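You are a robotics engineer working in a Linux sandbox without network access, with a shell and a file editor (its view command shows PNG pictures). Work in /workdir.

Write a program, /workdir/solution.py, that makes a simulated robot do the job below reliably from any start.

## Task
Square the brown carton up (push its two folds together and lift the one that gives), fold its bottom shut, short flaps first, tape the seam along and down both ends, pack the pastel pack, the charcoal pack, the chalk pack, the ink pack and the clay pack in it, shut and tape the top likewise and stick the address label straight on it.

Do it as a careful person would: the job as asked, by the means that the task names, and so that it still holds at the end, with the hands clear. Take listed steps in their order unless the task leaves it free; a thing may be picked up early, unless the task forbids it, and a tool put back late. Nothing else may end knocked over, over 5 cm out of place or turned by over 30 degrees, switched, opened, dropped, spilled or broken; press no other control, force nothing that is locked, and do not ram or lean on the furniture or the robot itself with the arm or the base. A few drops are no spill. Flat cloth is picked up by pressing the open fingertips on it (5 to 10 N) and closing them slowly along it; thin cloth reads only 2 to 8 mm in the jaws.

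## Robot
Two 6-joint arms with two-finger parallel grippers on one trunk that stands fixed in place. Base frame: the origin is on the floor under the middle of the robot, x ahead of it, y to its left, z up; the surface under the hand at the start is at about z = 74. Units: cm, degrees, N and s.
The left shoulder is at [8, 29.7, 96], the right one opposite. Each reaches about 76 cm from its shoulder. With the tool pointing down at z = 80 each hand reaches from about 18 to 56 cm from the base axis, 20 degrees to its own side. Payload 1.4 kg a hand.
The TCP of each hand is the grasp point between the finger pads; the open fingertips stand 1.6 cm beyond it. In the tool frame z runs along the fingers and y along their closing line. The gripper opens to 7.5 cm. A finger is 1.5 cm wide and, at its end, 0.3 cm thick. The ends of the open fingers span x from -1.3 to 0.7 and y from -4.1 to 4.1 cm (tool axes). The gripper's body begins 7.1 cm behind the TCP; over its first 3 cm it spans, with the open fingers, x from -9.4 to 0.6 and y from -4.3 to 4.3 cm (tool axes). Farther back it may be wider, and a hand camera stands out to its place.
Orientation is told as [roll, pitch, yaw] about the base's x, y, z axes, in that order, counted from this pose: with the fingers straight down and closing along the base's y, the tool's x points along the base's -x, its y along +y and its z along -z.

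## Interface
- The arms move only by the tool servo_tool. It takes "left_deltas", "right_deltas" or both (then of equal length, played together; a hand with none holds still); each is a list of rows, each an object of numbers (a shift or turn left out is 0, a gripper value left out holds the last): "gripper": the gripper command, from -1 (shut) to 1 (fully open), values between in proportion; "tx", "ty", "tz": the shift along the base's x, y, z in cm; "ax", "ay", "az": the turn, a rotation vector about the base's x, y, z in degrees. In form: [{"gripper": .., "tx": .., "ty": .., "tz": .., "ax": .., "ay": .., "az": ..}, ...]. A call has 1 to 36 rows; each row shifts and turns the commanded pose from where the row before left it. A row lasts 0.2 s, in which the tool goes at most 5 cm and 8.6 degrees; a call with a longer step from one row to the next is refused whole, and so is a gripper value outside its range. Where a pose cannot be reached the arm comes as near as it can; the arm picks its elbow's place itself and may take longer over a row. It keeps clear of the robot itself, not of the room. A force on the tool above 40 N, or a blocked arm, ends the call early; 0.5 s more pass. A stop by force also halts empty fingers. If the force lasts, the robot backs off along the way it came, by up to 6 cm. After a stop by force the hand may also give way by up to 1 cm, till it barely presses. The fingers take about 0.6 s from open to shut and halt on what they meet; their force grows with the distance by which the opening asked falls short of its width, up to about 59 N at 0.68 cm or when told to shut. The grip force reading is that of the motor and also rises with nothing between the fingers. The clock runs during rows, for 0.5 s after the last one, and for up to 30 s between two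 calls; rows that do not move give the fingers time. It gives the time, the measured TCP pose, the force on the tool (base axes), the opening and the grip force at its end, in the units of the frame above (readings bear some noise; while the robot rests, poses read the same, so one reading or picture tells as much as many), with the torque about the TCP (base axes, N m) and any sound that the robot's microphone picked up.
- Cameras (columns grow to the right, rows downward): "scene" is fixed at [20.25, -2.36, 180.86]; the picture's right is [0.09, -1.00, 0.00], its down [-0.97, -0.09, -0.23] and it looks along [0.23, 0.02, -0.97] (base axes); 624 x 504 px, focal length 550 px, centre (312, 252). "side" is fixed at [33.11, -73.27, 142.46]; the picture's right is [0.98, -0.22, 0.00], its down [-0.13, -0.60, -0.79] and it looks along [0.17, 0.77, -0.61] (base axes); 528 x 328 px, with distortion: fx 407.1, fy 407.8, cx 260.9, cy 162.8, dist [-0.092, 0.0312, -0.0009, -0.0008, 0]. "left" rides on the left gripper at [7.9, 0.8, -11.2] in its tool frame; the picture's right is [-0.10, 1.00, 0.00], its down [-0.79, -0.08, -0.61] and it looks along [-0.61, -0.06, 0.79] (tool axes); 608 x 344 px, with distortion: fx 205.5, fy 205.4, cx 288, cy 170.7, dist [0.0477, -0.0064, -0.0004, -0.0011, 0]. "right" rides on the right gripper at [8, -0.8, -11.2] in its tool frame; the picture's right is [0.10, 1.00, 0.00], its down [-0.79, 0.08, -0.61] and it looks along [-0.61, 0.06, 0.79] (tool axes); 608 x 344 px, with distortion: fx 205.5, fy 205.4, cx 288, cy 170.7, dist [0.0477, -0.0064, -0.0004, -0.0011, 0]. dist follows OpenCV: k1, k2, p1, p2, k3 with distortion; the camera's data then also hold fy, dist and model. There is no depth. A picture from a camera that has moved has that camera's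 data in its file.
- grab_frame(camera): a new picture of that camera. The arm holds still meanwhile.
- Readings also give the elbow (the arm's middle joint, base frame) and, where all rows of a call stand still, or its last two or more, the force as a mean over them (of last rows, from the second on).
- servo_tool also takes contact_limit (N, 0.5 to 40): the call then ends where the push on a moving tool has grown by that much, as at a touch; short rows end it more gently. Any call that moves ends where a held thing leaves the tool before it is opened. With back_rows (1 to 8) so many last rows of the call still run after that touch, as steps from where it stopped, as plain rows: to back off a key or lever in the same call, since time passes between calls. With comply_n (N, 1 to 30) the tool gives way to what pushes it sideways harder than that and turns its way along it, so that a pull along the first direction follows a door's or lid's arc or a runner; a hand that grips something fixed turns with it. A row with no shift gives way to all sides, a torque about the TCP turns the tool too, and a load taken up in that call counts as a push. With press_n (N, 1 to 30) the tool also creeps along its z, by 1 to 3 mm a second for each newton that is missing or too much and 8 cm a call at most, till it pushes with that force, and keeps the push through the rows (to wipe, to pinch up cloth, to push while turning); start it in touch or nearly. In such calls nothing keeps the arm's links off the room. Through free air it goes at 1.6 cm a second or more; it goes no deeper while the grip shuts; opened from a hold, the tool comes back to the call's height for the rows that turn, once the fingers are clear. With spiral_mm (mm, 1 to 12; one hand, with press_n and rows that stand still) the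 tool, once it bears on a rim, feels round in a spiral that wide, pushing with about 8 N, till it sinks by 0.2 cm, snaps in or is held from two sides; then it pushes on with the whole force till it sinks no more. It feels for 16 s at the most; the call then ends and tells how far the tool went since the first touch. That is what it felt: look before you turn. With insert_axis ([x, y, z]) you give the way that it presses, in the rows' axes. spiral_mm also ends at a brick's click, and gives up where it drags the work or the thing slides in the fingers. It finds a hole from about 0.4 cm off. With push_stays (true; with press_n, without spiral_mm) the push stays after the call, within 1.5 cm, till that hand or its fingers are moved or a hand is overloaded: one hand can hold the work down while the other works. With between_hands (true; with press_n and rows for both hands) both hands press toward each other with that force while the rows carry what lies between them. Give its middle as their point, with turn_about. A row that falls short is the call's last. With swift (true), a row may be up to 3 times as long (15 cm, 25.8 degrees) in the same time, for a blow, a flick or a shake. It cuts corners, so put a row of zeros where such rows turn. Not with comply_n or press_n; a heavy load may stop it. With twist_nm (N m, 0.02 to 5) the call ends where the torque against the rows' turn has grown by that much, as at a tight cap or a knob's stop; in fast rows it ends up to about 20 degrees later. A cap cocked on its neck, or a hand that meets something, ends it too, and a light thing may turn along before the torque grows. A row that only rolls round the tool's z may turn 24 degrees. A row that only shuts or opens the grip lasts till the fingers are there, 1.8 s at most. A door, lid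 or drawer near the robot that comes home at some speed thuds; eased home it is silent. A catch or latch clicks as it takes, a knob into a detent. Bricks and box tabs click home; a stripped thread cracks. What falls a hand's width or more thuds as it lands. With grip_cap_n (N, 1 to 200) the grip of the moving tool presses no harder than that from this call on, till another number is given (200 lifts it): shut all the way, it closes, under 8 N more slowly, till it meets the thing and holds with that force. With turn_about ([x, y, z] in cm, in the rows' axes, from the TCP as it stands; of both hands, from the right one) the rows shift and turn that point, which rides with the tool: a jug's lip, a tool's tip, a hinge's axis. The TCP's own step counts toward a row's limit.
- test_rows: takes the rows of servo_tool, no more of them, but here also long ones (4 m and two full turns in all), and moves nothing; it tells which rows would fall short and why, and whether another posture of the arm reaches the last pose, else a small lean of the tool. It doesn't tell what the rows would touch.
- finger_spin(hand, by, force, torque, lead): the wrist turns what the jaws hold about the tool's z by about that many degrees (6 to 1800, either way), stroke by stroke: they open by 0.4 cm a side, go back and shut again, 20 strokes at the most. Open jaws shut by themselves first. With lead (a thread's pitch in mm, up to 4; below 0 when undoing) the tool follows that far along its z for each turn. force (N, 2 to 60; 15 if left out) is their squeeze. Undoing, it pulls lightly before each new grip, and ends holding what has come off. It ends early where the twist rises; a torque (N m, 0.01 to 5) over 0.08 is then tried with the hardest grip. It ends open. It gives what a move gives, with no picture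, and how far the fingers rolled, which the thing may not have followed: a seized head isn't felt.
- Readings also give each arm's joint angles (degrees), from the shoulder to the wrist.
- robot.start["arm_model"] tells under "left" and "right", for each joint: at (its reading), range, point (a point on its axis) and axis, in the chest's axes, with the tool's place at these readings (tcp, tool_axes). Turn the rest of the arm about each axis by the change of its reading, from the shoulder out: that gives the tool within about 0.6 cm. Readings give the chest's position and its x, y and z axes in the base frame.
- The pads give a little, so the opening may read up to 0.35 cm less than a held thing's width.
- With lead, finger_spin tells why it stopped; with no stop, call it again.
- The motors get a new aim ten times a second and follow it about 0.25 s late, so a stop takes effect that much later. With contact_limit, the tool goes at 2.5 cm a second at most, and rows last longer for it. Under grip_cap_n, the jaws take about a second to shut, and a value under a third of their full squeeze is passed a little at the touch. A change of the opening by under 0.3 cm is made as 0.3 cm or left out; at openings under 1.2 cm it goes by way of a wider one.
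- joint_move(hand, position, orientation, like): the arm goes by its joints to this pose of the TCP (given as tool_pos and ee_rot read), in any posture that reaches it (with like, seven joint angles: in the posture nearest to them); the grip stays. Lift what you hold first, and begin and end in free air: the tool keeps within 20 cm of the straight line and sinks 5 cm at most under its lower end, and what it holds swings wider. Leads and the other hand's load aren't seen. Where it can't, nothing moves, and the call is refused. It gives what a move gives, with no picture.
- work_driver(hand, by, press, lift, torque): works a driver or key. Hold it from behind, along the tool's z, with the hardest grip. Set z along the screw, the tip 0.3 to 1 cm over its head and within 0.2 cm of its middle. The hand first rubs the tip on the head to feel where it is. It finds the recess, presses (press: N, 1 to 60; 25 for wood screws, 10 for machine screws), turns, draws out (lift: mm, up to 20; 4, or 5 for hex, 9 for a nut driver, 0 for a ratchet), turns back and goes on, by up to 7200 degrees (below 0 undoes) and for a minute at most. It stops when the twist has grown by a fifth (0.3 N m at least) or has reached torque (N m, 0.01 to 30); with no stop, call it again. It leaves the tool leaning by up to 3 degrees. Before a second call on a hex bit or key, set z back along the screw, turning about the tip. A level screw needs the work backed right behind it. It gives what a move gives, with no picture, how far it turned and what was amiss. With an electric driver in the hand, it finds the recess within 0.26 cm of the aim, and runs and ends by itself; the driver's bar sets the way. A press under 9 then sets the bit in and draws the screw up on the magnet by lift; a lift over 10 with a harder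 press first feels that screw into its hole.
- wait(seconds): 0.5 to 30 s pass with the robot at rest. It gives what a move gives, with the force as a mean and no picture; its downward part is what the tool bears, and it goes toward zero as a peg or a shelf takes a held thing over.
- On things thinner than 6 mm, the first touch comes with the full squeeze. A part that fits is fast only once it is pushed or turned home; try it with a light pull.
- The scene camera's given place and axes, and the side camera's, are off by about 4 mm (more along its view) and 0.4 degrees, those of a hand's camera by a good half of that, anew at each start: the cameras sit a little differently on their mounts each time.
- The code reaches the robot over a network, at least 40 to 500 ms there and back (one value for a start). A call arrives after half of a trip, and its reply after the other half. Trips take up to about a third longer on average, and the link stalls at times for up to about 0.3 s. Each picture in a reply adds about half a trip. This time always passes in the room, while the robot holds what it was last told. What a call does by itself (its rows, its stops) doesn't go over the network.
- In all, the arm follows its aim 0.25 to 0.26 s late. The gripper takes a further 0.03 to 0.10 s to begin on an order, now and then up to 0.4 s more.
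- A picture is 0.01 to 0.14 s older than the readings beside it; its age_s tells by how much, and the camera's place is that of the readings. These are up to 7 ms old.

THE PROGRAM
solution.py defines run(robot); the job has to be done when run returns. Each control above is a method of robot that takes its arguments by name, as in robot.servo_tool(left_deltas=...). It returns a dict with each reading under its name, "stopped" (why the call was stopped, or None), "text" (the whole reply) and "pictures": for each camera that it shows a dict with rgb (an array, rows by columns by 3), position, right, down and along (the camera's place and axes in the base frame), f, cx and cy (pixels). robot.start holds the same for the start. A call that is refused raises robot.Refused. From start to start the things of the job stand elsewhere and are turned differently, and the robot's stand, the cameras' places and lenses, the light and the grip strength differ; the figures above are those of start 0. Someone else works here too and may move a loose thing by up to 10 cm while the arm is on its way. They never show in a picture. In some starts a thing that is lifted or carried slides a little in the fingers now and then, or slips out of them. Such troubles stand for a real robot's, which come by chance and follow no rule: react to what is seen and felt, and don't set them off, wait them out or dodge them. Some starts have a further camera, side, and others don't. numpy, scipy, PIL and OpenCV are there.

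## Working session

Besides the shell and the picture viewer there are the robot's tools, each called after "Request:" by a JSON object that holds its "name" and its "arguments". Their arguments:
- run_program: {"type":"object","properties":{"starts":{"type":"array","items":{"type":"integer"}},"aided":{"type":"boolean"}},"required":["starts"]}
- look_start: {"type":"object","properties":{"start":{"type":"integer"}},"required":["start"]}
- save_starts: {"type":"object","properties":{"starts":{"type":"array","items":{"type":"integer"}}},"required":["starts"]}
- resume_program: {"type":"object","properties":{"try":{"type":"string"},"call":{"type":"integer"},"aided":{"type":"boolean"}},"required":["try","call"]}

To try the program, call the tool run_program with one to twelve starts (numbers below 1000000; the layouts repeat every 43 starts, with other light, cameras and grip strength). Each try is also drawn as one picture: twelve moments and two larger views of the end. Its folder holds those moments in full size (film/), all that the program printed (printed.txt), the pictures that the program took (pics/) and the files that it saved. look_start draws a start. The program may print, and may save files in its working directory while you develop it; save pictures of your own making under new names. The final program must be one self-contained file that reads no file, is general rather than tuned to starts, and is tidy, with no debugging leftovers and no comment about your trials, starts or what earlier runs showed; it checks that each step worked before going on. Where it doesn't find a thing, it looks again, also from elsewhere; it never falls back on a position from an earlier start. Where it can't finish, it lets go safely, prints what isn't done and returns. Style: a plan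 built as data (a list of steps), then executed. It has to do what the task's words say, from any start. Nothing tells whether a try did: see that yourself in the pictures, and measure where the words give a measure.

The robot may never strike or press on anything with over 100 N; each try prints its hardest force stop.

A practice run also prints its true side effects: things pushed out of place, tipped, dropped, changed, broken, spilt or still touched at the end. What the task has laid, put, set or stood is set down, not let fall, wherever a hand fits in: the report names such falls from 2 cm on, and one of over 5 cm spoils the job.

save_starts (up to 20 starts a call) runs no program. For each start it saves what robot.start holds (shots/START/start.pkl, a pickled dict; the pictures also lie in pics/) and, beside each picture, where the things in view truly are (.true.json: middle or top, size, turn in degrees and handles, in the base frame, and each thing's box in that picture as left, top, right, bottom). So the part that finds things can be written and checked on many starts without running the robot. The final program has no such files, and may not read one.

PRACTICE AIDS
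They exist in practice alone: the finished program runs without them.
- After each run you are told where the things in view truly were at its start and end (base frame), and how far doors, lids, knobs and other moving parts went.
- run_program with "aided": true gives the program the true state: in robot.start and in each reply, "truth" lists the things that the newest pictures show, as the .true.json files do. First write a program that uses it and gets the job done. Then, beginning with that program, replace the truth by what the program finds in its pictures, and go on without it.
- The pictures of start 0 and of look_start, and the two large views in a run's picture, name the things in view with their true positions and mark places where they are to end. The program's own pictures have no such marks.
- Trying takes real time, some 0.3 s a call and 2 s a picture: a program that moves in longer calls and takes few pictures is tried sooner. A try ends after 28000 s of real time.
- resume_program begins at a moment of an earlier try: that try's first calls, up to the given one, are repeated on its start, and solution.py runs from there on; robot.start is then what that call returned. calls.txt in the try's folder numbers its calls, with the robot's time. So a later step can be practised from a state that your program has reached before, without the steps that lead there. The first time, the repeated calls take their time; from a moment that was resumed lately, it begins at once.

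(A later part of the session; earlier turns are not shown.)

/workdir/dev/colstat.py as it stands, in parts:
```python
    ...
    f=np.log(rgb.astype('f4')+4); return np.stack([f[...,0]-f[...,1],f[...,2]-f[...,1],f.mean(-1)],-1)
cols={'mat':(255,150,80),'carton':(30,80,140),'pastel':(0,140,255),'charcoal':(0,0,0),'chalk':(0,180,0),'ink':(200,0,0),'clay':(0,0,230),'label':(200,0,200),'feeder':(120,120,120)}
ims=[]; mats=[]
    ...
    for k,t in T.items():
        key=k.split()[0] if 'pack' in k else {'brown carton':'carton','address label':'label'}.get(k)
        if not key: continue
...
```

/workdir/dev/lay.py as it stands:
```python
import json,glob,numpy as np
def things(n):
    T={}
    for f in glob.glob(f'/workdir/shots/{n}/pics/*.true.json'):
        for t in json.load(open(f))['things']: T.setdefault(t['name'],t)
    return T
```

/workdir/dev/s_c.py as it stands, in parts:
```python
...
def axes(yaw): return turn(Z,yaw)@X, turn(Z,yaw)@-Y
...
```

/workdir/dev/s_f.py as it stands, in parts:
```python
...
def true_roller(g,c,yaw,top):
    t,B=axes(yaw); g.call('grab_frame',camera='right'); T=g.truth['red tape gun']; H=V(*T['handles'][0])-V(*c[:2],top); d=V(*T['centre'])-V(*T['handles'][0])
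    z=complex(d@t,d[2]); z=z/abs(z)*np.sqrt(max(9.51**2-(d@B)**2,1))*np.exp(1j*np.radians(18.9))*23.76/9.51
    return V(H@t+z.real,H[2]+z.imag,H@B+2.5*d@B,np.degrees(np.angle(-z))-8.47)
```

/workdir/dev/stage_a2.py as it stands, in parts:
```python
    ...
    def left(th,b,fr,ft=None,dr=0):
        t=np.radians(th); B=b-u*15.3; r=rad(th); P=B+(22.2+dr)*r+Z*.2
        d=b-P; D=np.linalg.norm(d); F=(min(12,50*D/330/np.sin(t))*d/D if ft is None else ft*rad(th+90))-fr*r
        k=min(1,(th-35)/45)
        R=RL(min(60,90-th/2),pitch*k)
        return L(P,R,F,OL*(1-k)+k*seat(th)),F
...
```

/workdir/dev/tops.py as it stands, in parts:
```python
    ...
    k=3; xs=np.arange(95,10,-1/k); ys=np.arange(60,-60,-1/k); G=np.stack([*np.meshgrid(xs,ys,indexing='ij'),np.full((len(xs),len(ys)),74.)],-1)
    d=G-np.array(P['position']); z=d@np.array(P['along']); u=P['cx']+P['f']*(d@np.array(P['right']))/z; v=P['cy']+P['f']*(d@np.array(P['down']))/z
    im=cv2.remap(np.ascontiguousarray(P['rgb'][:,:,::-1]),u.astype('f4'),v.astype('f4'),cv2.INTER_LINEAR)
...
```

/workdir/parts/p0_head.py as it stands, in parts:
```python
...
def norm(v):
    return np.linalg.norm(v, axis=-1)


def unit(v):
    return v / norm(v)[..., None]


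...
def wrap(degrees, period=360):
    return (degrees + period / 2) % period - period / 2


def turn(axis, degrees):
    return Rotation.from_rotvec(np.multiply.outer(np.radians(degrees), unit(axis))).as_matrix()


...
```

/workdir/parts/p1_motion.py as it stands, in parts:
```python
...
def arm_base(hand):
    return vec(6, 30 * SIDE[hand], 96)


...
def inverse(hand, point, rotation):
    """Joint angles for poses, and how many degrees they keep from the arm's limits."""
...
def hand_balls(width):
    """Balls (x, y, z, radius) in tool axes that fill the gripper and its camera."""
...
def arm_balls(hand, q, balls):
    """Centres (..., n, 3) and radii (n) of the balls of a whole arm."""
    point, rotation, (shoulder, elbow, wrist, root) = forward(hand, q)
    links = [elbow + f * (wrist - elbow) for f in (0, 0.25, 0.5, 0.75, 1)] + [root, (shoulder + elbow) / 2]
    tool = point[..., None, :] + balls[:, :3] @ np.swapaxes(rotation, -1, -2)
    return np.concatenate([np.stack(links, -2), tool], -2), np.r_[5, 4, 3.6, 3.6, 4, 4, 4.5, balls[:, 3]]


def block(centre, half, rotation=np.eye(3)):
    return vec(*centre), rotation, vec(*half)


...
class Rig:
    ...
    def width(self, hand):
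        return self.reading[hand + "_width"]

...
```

View /workdir/v/a.png

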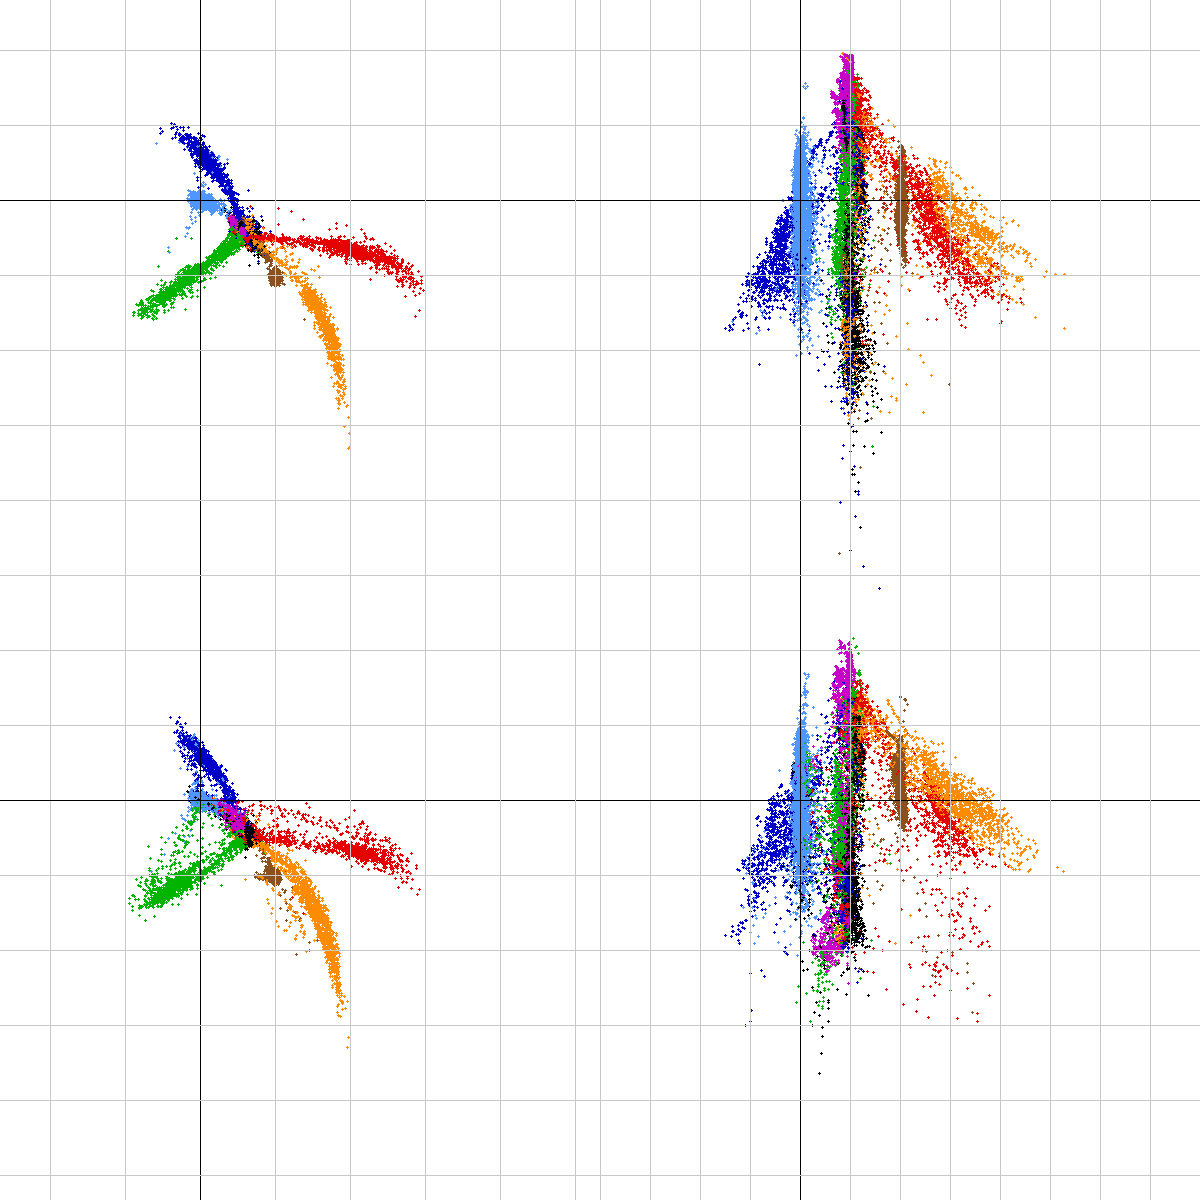

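```bash
cd /workdir && cat > parts/p2_sight.py <<'EOF'

# ---------------------------------------------------------------- pictures

# Hues as (log red/green, log blue/green), counted from the blue mat's.
HUES = {
    "mat": [(0, 0), (0.08, -0.03), (-0.06, 0.04)],
    "grey": [(0.24, -0.17), (0.32, -0.25)],
    "brown": [(0.48, -0.48), (0.56, -0.58)],
    "orange": [(0.7, -0.72), (0.82, -0.95), (0.92, -1.3)],
    "yellow": [(0.42, -0.9), (0.5, -1.3)],
    "red": [(0.72, -0.3), (1.0, -0.34), (1.35, -0.5)],
    "green": [(0.05, -0.42), (-0.15, -0.56), (-0.35, -0.72)],
    "blue": [(0.1, 0.17), (0, 0.3), (-0.12, 0.45)],
}
COLOURS = list(HUES) + ["dark", "white", "hidden"]
MAT_TONE = vec(-0.25, 0.16, 4.7)
CORNERS = np.array([(x, y, z) for x in (-1, 1) for y in (-1, 1) for z in (-1, 1)])


def colour_map(rgb):
    """For each pixel, its place in COLOURS."""
    log = np.log(cv2.GaussianBlur(rgb.astype(np.float32), (0, 0), 0.6) + 4)
    tone = np.stack([log[..., 0] - log[..., 1], log[..., 2] - log[..., 1], log.mean(-1)], -1)
    mat = (norm(tone[..., :2] - MAT_TONE[:2]) < 0.2) & (tone[..., 2] > 3.8)
    tone -= np.median(tone[mat], 0) if mat.sum() > 3000 else MAT_TONE
    colours = np.argmin([np.min([np.hypot(tone[..., 0] - a, tone[..., 1] - b) for a, b in hues], 0) for hues in HUES.values()], 0)
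    grey = colours == COLOURS.index("grey")
    colours[grey & (tone[..., 2] < -0.45)] = COLOURS.index("dark")
    colours[grey & (tone[..., 2] > 0.2)] = COLOURS.index("white")
    return colours.astype(np.uint8)


def corners(solid):
    centre, rotation, half = solid
    return centre + (CORNERS * half) @ rotation.T


def hand_parts(pose, width):
    """The fingers and the gripper's body as convex sets of points."""
    finger = np.array([(x, y, z) for z, wide, thick in ((1.9, 1.2, 0.5), (-5, 7, 3), (-7.1, 9, 3))
                       for x in (0.9, -wide) for y in (width / 2 - 0.15, width / 2 + thick)])
    body = corners(block((-4.4, 0, -8.6), (5.2, 5.5, 1.7)))
    return [pose[0] + part @ pose[1].T for part in (finger, finger * (1, -1, 1), body)]


class View:
    """A picture sorted into colours, with the robot's own arms blanked."""

    def __init__(self, picture, rig=None, offset=0):
        self.origin = picture["position"] + offset * np.ones(3)
        self.axes = Rotation.from_matrix(np.array([picture[name] for name in ("right", "down", "along")])).as_matrix()
        self.focal = vec(picture["f"], picture.get("fy", picture["f"]))
        self.centre = vec(picture["cx"], picture["cy"])
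        self.rgb = picture["rgb"]
        if "dist" in picture:
            matrix = np.array([(self.focal[0], 0, self.centre[0]), (0, self.focal[1], self.centre[1]), (0, 0, 1)])
            self.rgb = cv2.undistort(self.rgb, matrix, vec(*picture["dist"]))
        self.colours = colour_map(self.rgb)
        hidden = (self.rgb.max(-1) == 0).astype(np.uint8) if "dist" in picture else np.zeros_like(self.colours)
        for hand in SIDE if rig else ():
            pose = rig.pose(hand)
            hidden |= self.outline(hand_parts(pose, rig.width(hand)))
            if norm(pose[0] - self.origin) > 15:
                centres, radii = arm_balls(hand, inverse(hand, *pose)[0], hand_balls(0)[-4:])
                for pixel, depth, radius in zip(self.project(centres), self.depth(centres), radii + 1):
                    if depth > radius:
                        cv2.circle(hidden, tuple(pixel.astype(int).tolist()), int(self.focal[0] * radius / depth), 1, -1)
        self.colours[hidden > 0] = COLOURS.index("hidden")

    def depth(self, points):
        return (points - self.origin) @ self.axes[2]

    def project(self, points):
        local = (points - self.origin) @ self.axes.T
        return self.centre + self.focal * np.clip(local[..., :2] / np.maximum(local[..., 2:], 0.5), -20, 20)

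    def on_level(self, pixels, z):
        """Where the sight lines of pixels meet a height."""
        rays = np.concatenate([(pixels - self.centre) / self.focal, np.ones_like(pixels[..., :1])], -1) @ self.axes
        return self.origin + rays * (z - self.origin[2]) / np.minimum(rays[..., 2:], -1e-3)

    def weights(self, other=0.0, **weights):
        return np.array([weights.get(name, 0 if name == "hidden" else other) for name in COLOURS], np.float32)[self.colours]

    def colour_at(self, points):
        pixels = self.project(points).round().astype(int)
        inside = ((pixels >= 0) & (pixels < self.colours.shape[::-1])).all(-1)
        pixels = pixels * inside[..., None]
        return np.array(COLOURS)[np.where(inside, self.colours[pixels[..., 1], pixels[..., 0]], -1)]

    def outline(self, parts):
        """The pixels that convex sets of points cover."""
        mask = np.zeros_like(self.colours)
        for part in parts:
            if self.depth(part).max() > 1:
                cv2.fillConvexPoly(mask, cv2.convexHull((self.project(part) * 16).round().astype(np.int32)), 1, shift=4)
        return mask

    def share(self, parts, *colours):
        """The part of an outline's visible pixels that has one of these colours, and their number."""
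        seen = self.colours[(self.outline(parts) > 0) & (self.colours != COLOURS.index("hidden"))]
        return np.isin(seen, [COLOURS.index(name) for name in colours]).sum() / max(len(seen), 1), len(seen)

    def patches(self, z, least, *colours):
        """The points, at a height, of each patch of these colours that covers so many square cm; largest first."""
        mask = np.isin(self.colours, [COLOURS.index(name) for name in colours]).astype(np.uint8)
        mask = cv2.morphologyEx(cv2.morphologyEx(mask, cv2.MORPH_OPEN, np.ones((2, 2))), cv2.MORPH_CLOSE, np.ones((3, 3)))
        count, labels, stats, _ = cv2.connectedComponentsWithStats(mask)
        found = []
        for label in 1 + np.flatnonzero(stats[1:, 4] > 12):
            points = self.on_level(np.argwhere(labels == label)[:, ::-1].astype(float), z)
            area = np.sum(self.depth(points) ** 3) / self.focal.prod() / (self.origin[2] - z)
            if area > least:
                found.append((area, points))
        return [points for _, points in sorted(found, key=lambda item: -item[0])]

    def fit(self, layers, starts, steps):
        """The values with which a shape best covers its colours, and its score.

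        Each layer is a function from values to convex parts, with a weight for each pixel.
        """
        def cost(values):
            return -sum(cv2.sumElems(cv2.copyTo(weights, self.outline(shape(values))))[0] for shape, weights in layers)

        values = min((vec(*start) for start in starts), key=cost)
        for scale in (1, 0.5, 0.25):
            simplex = values + scale * np.vstack([np.zeros(len(steps)), np.diag(steps)])
            best = minimize(cost, values, method="Nelder-Mead", options=dict(initial_simplex=simplex, xatol=0.04, fatol=1e9))
            values = best.x
        return values, -best.fun

EOF
cat > dev/showcol.py <<'EOF'
from dv import *
PAL=dict(mat=(230,190,150),grey=(140,140,140),brown=(40,90,150),orange=(0,150,255),yellow=(0,255,255),red=(0,0,255),green=(0,200,0),blue=(200,0,0),dark=(0,0,0),white=(255,255,255),hidden=(200,0,200))
def paint(v): return np.array([PAL[c] for c in COLOURS],'u1')[v.colours]
def fake(S):
    return Rig(type('R',(),{'start':S}))
def shot(n): return pickle.load(open(f'/workdir/shots/{n}/start.pkl','rb'))
def sheet(ims,cols,out='/workdir/v/a.png',scale=1):
    h=max(i.shape[0] for i in ims); w=max(i.shape[1] for i in ims); ims=[np.pad(i,((0,h-i.shape[0]),(0,w-i.shape[1]),(0,0))) for i in ims]
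    while len(ims)%cols: ims.append(ims[0]*0)
    a=np.vstack([np.hstack(ims[i:i+cols]) for i in range(0,len(ims),cols)]); cv2.imwrite(out,cv2.resize(a,None,fx=scale,fy=scale,interpolation=cv2.INTER_AREA if scale<1 else cv2.INTER_NEAREST))
if __name__=='__main__':
    ims=[]
    for a in sys.argv[1:]:
        n,cam=a.split(':'); S=shot(int(n)); t=time.time(); v=View(S['pictures'][cam],fake(S)); print(time.time()-t); ims+=[v.rgb[:,:,::-1],paint(v)]
    sheet(ims,4,scale=0.62)
EOF
cd dev && python3 showcol.py 12:scene 3:scene 20:scene 25:scene 9:left 25:right
```

```text
0.15943527221679688
0.10987567901611328
0.07386040687561035
0.07866930961608887
0.05776214599609375
0.06179308891296387
```

View /workdir/v/a.png

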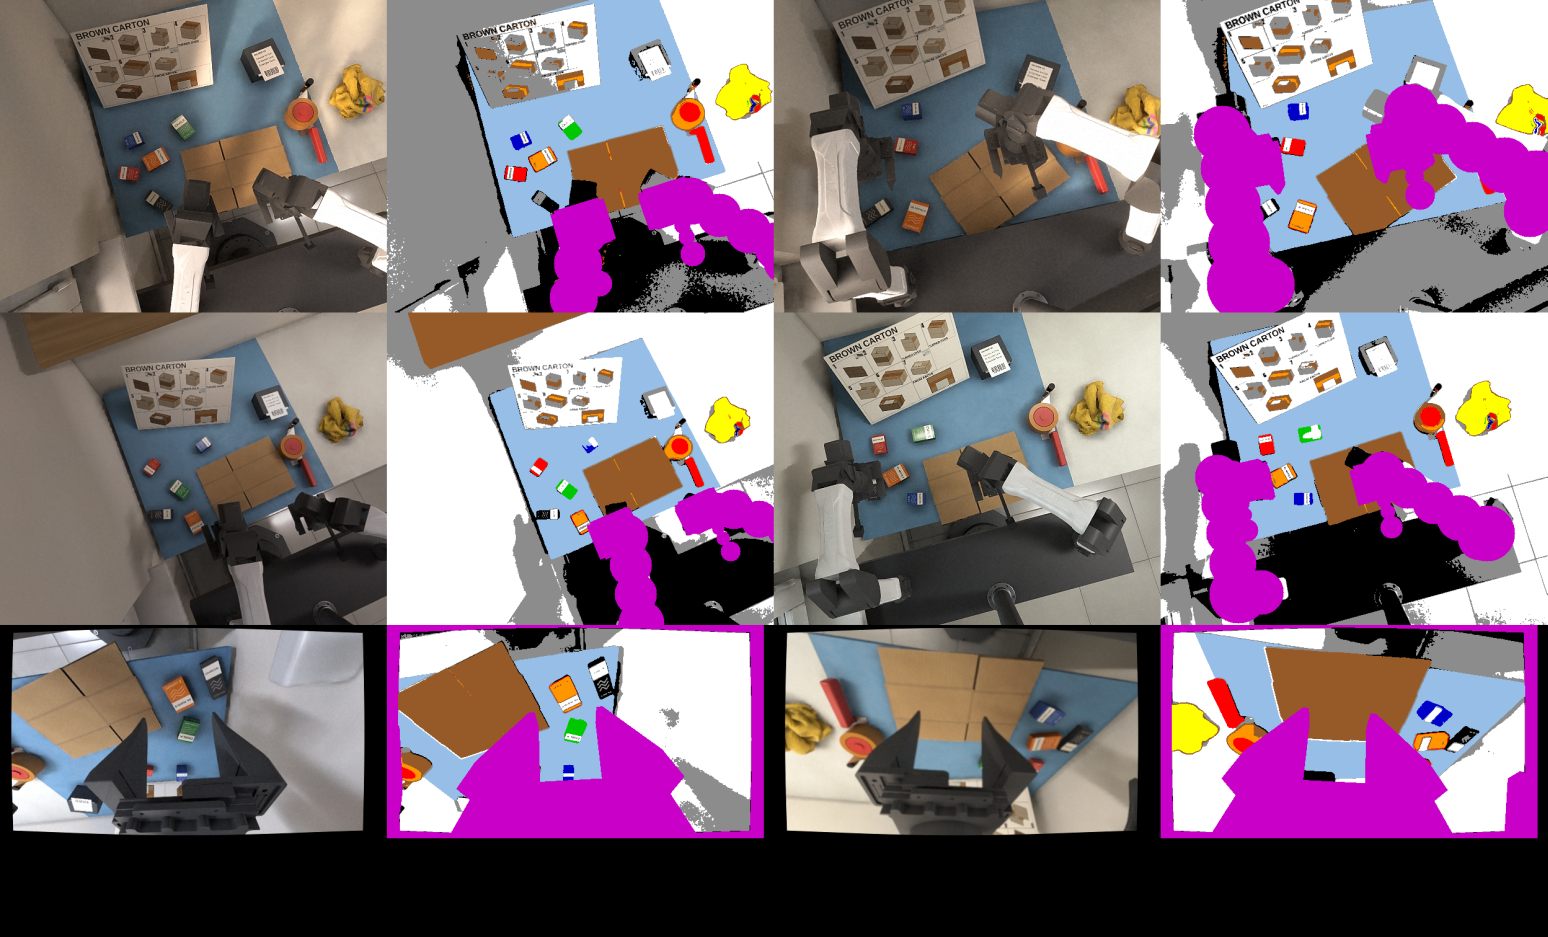

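```bash
cd /workdir && python3 - <<'EOF'
s=open('parts/p1_motion.py').read()
s=s.replace("""    links = [elbow + f * (wrist - elbow) for f in (0, 0.25, 0.5, 0.75, 1)] + [root, (shoulder + elbow) / 2]
""","""    motor = root + 5.2 * np.cross(unit(root - wrist), unit(np.cross(Z, wrist - arm_base(hand))))
    links = [elbow + f * (wrist - elbow) for f in (0, 0.25, 0.5, 0.75, 1)] + [root, motor, (shoulder + elbow) / 2]
""").replace("np.r_[5, 4, 3.6, 3.6, 4, 4, 4.5, balls[:, 3]]","np.r_[5, 4, 3.6, 3.6, 4, 4, 3.4, 4.5, balls[:, 3]]")
open('parts/p1_motion.py','w').write(s)
s=open('parts/p2_sight.py').read()
s=s.replace("""    grey = colours == COLOURS.index("grey")
    colours[grey & (tone[..., 2] < -0.45)] = COLOURS.index("dark")
    colours[grey & (tone[..., 2] > 0.2)] = COLOURS.index("white")
""","""    mat = (norm(tone[..., :2]) < 0.1).astype(np.float32)
    light = tone[..., 2] - cv2.blur(mat * tone[..., 2], (51, 51)) / (cv2.blur(mat, (51, 51)) + 0.02)
    grey = colours == COLOURS.index("grey")
    colours[grey & (light < -0.3)] = COLOURS.index("dark")
    colours[grey & (light > 0.3)] = COLOURS.index("white")
""")
s=s.replace("((1.9, 1.2, 0.5), (-5, 7, 3), (-7.1, 9, 3))","((1.8, 1.2, 0.5), (-4.5, 7, 2.4), (-7.1, 9, 2.4))")
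open('parts/p2_sight.py','w').write(s)
EOF
cat > parts/p3_things.py <<'EOF'

# ---------------------------------------------------------------- the things; a place is (x, y, yaw)

PACKS = {"pastel": ("orange", vec(8.5, 5.6, 2.4)), "charcoal": ("dark", vec(10, 4, 2.2)),
         "chalk": ("green", vec(8.2, 5.2, 2.8)), "ink": ("blue", vec(6.2, 4.2, 4)), "clay": ("red", vec(7, 4.5, 2.4))}
LABEL, LABEL_Z = vec(11.4, 7.6, 0), 81.5
GUN_Z, ROLL, ROLLER, GUN_WEIGHT_AT = 76.9, vec(13, 2.6, 0), vec(23.5, -3.5, 0), vec(11, 1, 0)
HALF_LONG, HALF_SHORT, FLAP, WALL = 11.2, 7.7, 7.5, 9.4


def on(place, local, z=0):
    """Points given in a place's own axes, their heights counted from z."""
    return vec(place[0], place[1], z) + np.asarray(local) @ turn(Z, place[2]).T


def standing(place, size, floor=TABLE):
    return block((place[0], place[1], floor + size[2] / 2), vec(*size) / 2, turn(Z, place[2]))


def disc(centre, radius, low, high):
    return np.array([centre + vec(radius * cos(a), radius * sin(a), z) for a in range(0, 360, 20) for z in (low, high)])


def flat_shape(place):
    return [corners(standing(place, (37.5, 24.7, 0.8)))]


def gun_handle(place):
    return [on(place, corners(block((0.3, 0, 0), (6.3, 1.15, 1.5))), GUN_Z), on(place, disc(ROLL, 3.6, 2.7, 2.8), GUN_Z)]


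def gun_roll(place):
    return [on(place, disc(ROLL, 5.3, -2.4, 2.4), GUN_Z)]


def label_shape(place, z=LABEL_Z):
    return [corners(standing(place, LABEL, z))]


def middle(points):
    return points[:, :2].mean(0)


def find_flat(view, near=None):
    """The place of the flat carton; its yaw runs along its length, to the left."""
    weights = view.weights(brown=1, mat=-1)
    spots = [near[:2]] if near is not None else [middle(p) for p in view.patches(TABLE, 60, "brown") if middle(p)[0] < 70]
    starts = [(x + dx, y + dy, yaw) for x, y in spots[:3] for dx in (-4, 0, 4) for dy in (-4, 0, 4) for yaw in range(50, 131, 10)]
    if starts:
        place = view.fit([(flat_shape, weights)], starts, (2, 2, 5))[0]
        if view.share(flat_shape(place), "brown")[0] > 0.85:
            return place
    return None


def find_pack(view, name, floor=TABLE, near=None, within=15):
    """The place of a pack that lies flat at a height."""
    colour, size = PACKS[name]

    def shape(place, grown=0):
        return [corners(standing(place, size + (grown, grown, 0), floor))]

    weights = view.weights(-1, **{"grey": 0.2, "white": 0.5, "brown": -0.5, colour: 1})
    best, best_mark = None, 0.55
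    for patch in view.patches(floor + size[2], 2.5, colour):
        x, y = middle(patch)
        if np.ptp(patch, axis=0).max() > 18 or (norm(near[:2] - (x, y)) > within if near is not None else not 14 < x < 88):
            continue
        starts = [(x + d * cos(yaw), y + d * sin(yaw), yaw) for yaw in range(0, 180, 15) for d in (-2, 0, 2)]
        place = view.fit([(shape, weights)], starts, (1, 1, 8))[0]
        (own, count), (light, _) = view.share(shape(place), colour), view.share(shape(place), "white", "grey")
        (wide, wide_count), whole = view.share(shape(place, 2.4), colour, "white", "grey"), view.outline(shape(place)).sum()
        spill = (wide * wide_count - (own + light) * count) / max(wide_count - count, 1)
        mark = min(own + light, 2.5 * own, 0.5 + 5 * light, 1.5 * count / max(whole, 1)) - 0.5 * max(spill - 0.2, 0)
        if mark > best_mark:
            best, best_mark = place, mark
    return best


def find_gun(view, near=None):
    """The place of the tape gun's handle; its yaw points to the nose."""
    layers = [(gun_handle, view.weights(-1, red=1)), (gun_roll, view.weights(-1, red=0.5, orange=1, yellow=0.5, brown=0))]
    spots = [middle(patch) for patch in view.patches(GUN_Z + 2, 8, "red")]
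    starts = [(*(spot - turn(Z, yaw)[:2] @ part), yaw) for spot in spots for part in (0 * ROLL, ROLL) for yaw in range(-180, 180, 15)]
    starts = starts if near is None else [near] + [start for start in starts if norm(near[:2] - start[:2]) < 14]
    if starts:
        place = view.fit(layers, starts, (1, 1, 5))[0]
        (red, count), (roll, _) = view.share(gun_handle(place)[:1], "red"), view.share(gun_roll(place), "red", "orange")
        if red > 0.7 and roll > 0.7 and count > 0.4 * view.outline(gun_handle(place)[:1]).sum() > 0:
            return place
    return None


def find_label(view, z=LABEL_Z, near=None):
    """The place of the address label; its yaw runs along its length."""
    weights = view.weights(-1, white=1, grey=-0.2, dark=-0.5)
    best, best_mark = None, 0.45
    for patch in view.patches(z, 25, "white"):
        x, y = middle(patch)
        if np.ptp(patch, axis=0).max() > 20 or near is not None and norm(near[:2] - (x, y)) > 14:
            continue
        place = view.fit([(lambda p: label_shape(p, z), weights)], [(x, y, yaw) for yaw in range(-90, 90, 10)], (1, 1, 5))[0]
        rim = on(place, [(x, y, 0) for x in range(-2, 7) for y in (-4.8, 4.8)], z)
        mark = view.share(label_shape(place, z), "white", "grey")[0] - np.mean(view.colour_at(rim) == "white")
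        if mark > best_mark:
            best, best_mark = vec(place[0], place[1], wrap(place[2], 180)), mark
    return best

EOF
cat > dev/t_find.py <<'EOF'
from showcol import *
from lay import things
def draw(v,parts,im,col=(0,255,0)):
    for p in parts: cv2.polylines(im,[cv2.convexHull((v.project(p)*16).astype('i4'))],True,col,1,cv2.LINE_AA,4)
if __name__=='__main__':
  ims=[]; lay={}; show=list(map(int,sys.argv[1:]))
  for n in show or range(40):
    S=shot(n); v=View(S['pictures']['scene'],fake(S)); T=things(n); im=v.rgb[:,:,::-1].copy(); t0=time.time(); s='%2d'%n; L=lay[n]={}
    def rep(k,p,t,per=180):
        global s
        L[k]=p; s+=' %s'%k[:4]+(' ------------- ' if p is None else ' (%3.0f,%3.0f,%4.0f)'%tuple(p) if t is None else ' %4.1f %4.1f %4.1f'%(p[0]-t[0],p[1]-t[1],wrap(p[2]-t[2],per)))
    p=find_flat(v); t=T.get('brown carton'); rep('flat',p,t and (*(V(*t['centre'])+7.5*V(cos(t['yaw']),sin(t['yaw']),0))[:2],t['yaw']))
    if p is not None: draw(v,flat_shape(p),im)
    for k in PACKS:
        p=find_pack(v,k); t=T.get(k+' pack'); rep(k,p,t and (*t['centre'][:2],t['yaw']+90))
        if p is not None: draw(v,[corners(standing(p,PACKS[k][1]))],im)
    p=find_gun(v); t=T.get('red tape gun'); rep('gun',p,t and (*t['handles'][0][:2],t['yaw']),360)
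    if p is not None: draw(v,gun_handle(p)+gun_roll(p),im)
    p=find_label(v); t=T.get('address label'); rep('label',p,t and (*t['centre'][:2],t['yaw']+90))
    if p is not None: draw(v,label_shape(p),im)
    print(s,'%.1fs'%(time.time()-t0)); ims.append(im)
  if show: sheet(ims,3,scale=0.85)
  else: pickle.dump(lay,open('/workdir/dev/found.pkl','wb'))
EOF
cd dev && python3 t_find.py
```

```text
 0 flat -0.3 -0.5  0.8 past -0.1  0.0  1.3 char 36.1 -60.9 69.0 chal -------------  ink -0.2 -0.3  0.5 clay -0.1 -0.4  1.1 gun ( 36,-36,  -2) labe -51.6  3.4 -61.4 0.9sTraceback (most recent call last):
  File "/workdir/dev/t_find.py", line 19, in <module>
    p=find_label(v); t=T.get('address label'); rep('label',p,t and (*t['centre'][:2],t['yaw']+90))
  File "/workdir/parts/p3_things.py", line 104, in find_label
    mark = view.share(label_shape(place, z), "white", "grey")[0] - np.mean(view.colour_at(rim) == "white")
                                                                           ~~~~~~~~~~~~~~^^^^^
  File "/workdir/parts/p2_sight.py", line 91, in colour_at
    return np.array(COLOURS)[np.where(inside, self.colours[pixels[..., 1], pixels[..., 0]], -1)]
           ~~~~~~~~~~~~~~~~~^^^^^^^^^^^^^^^^^^^^^^^^^^^^^^^^^^^^^^^^^^^^^^^^^^^^^^^^^^^^^^^^^^^^
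IndexError: index 255 is out of bounds for axis 0 with size 11
```

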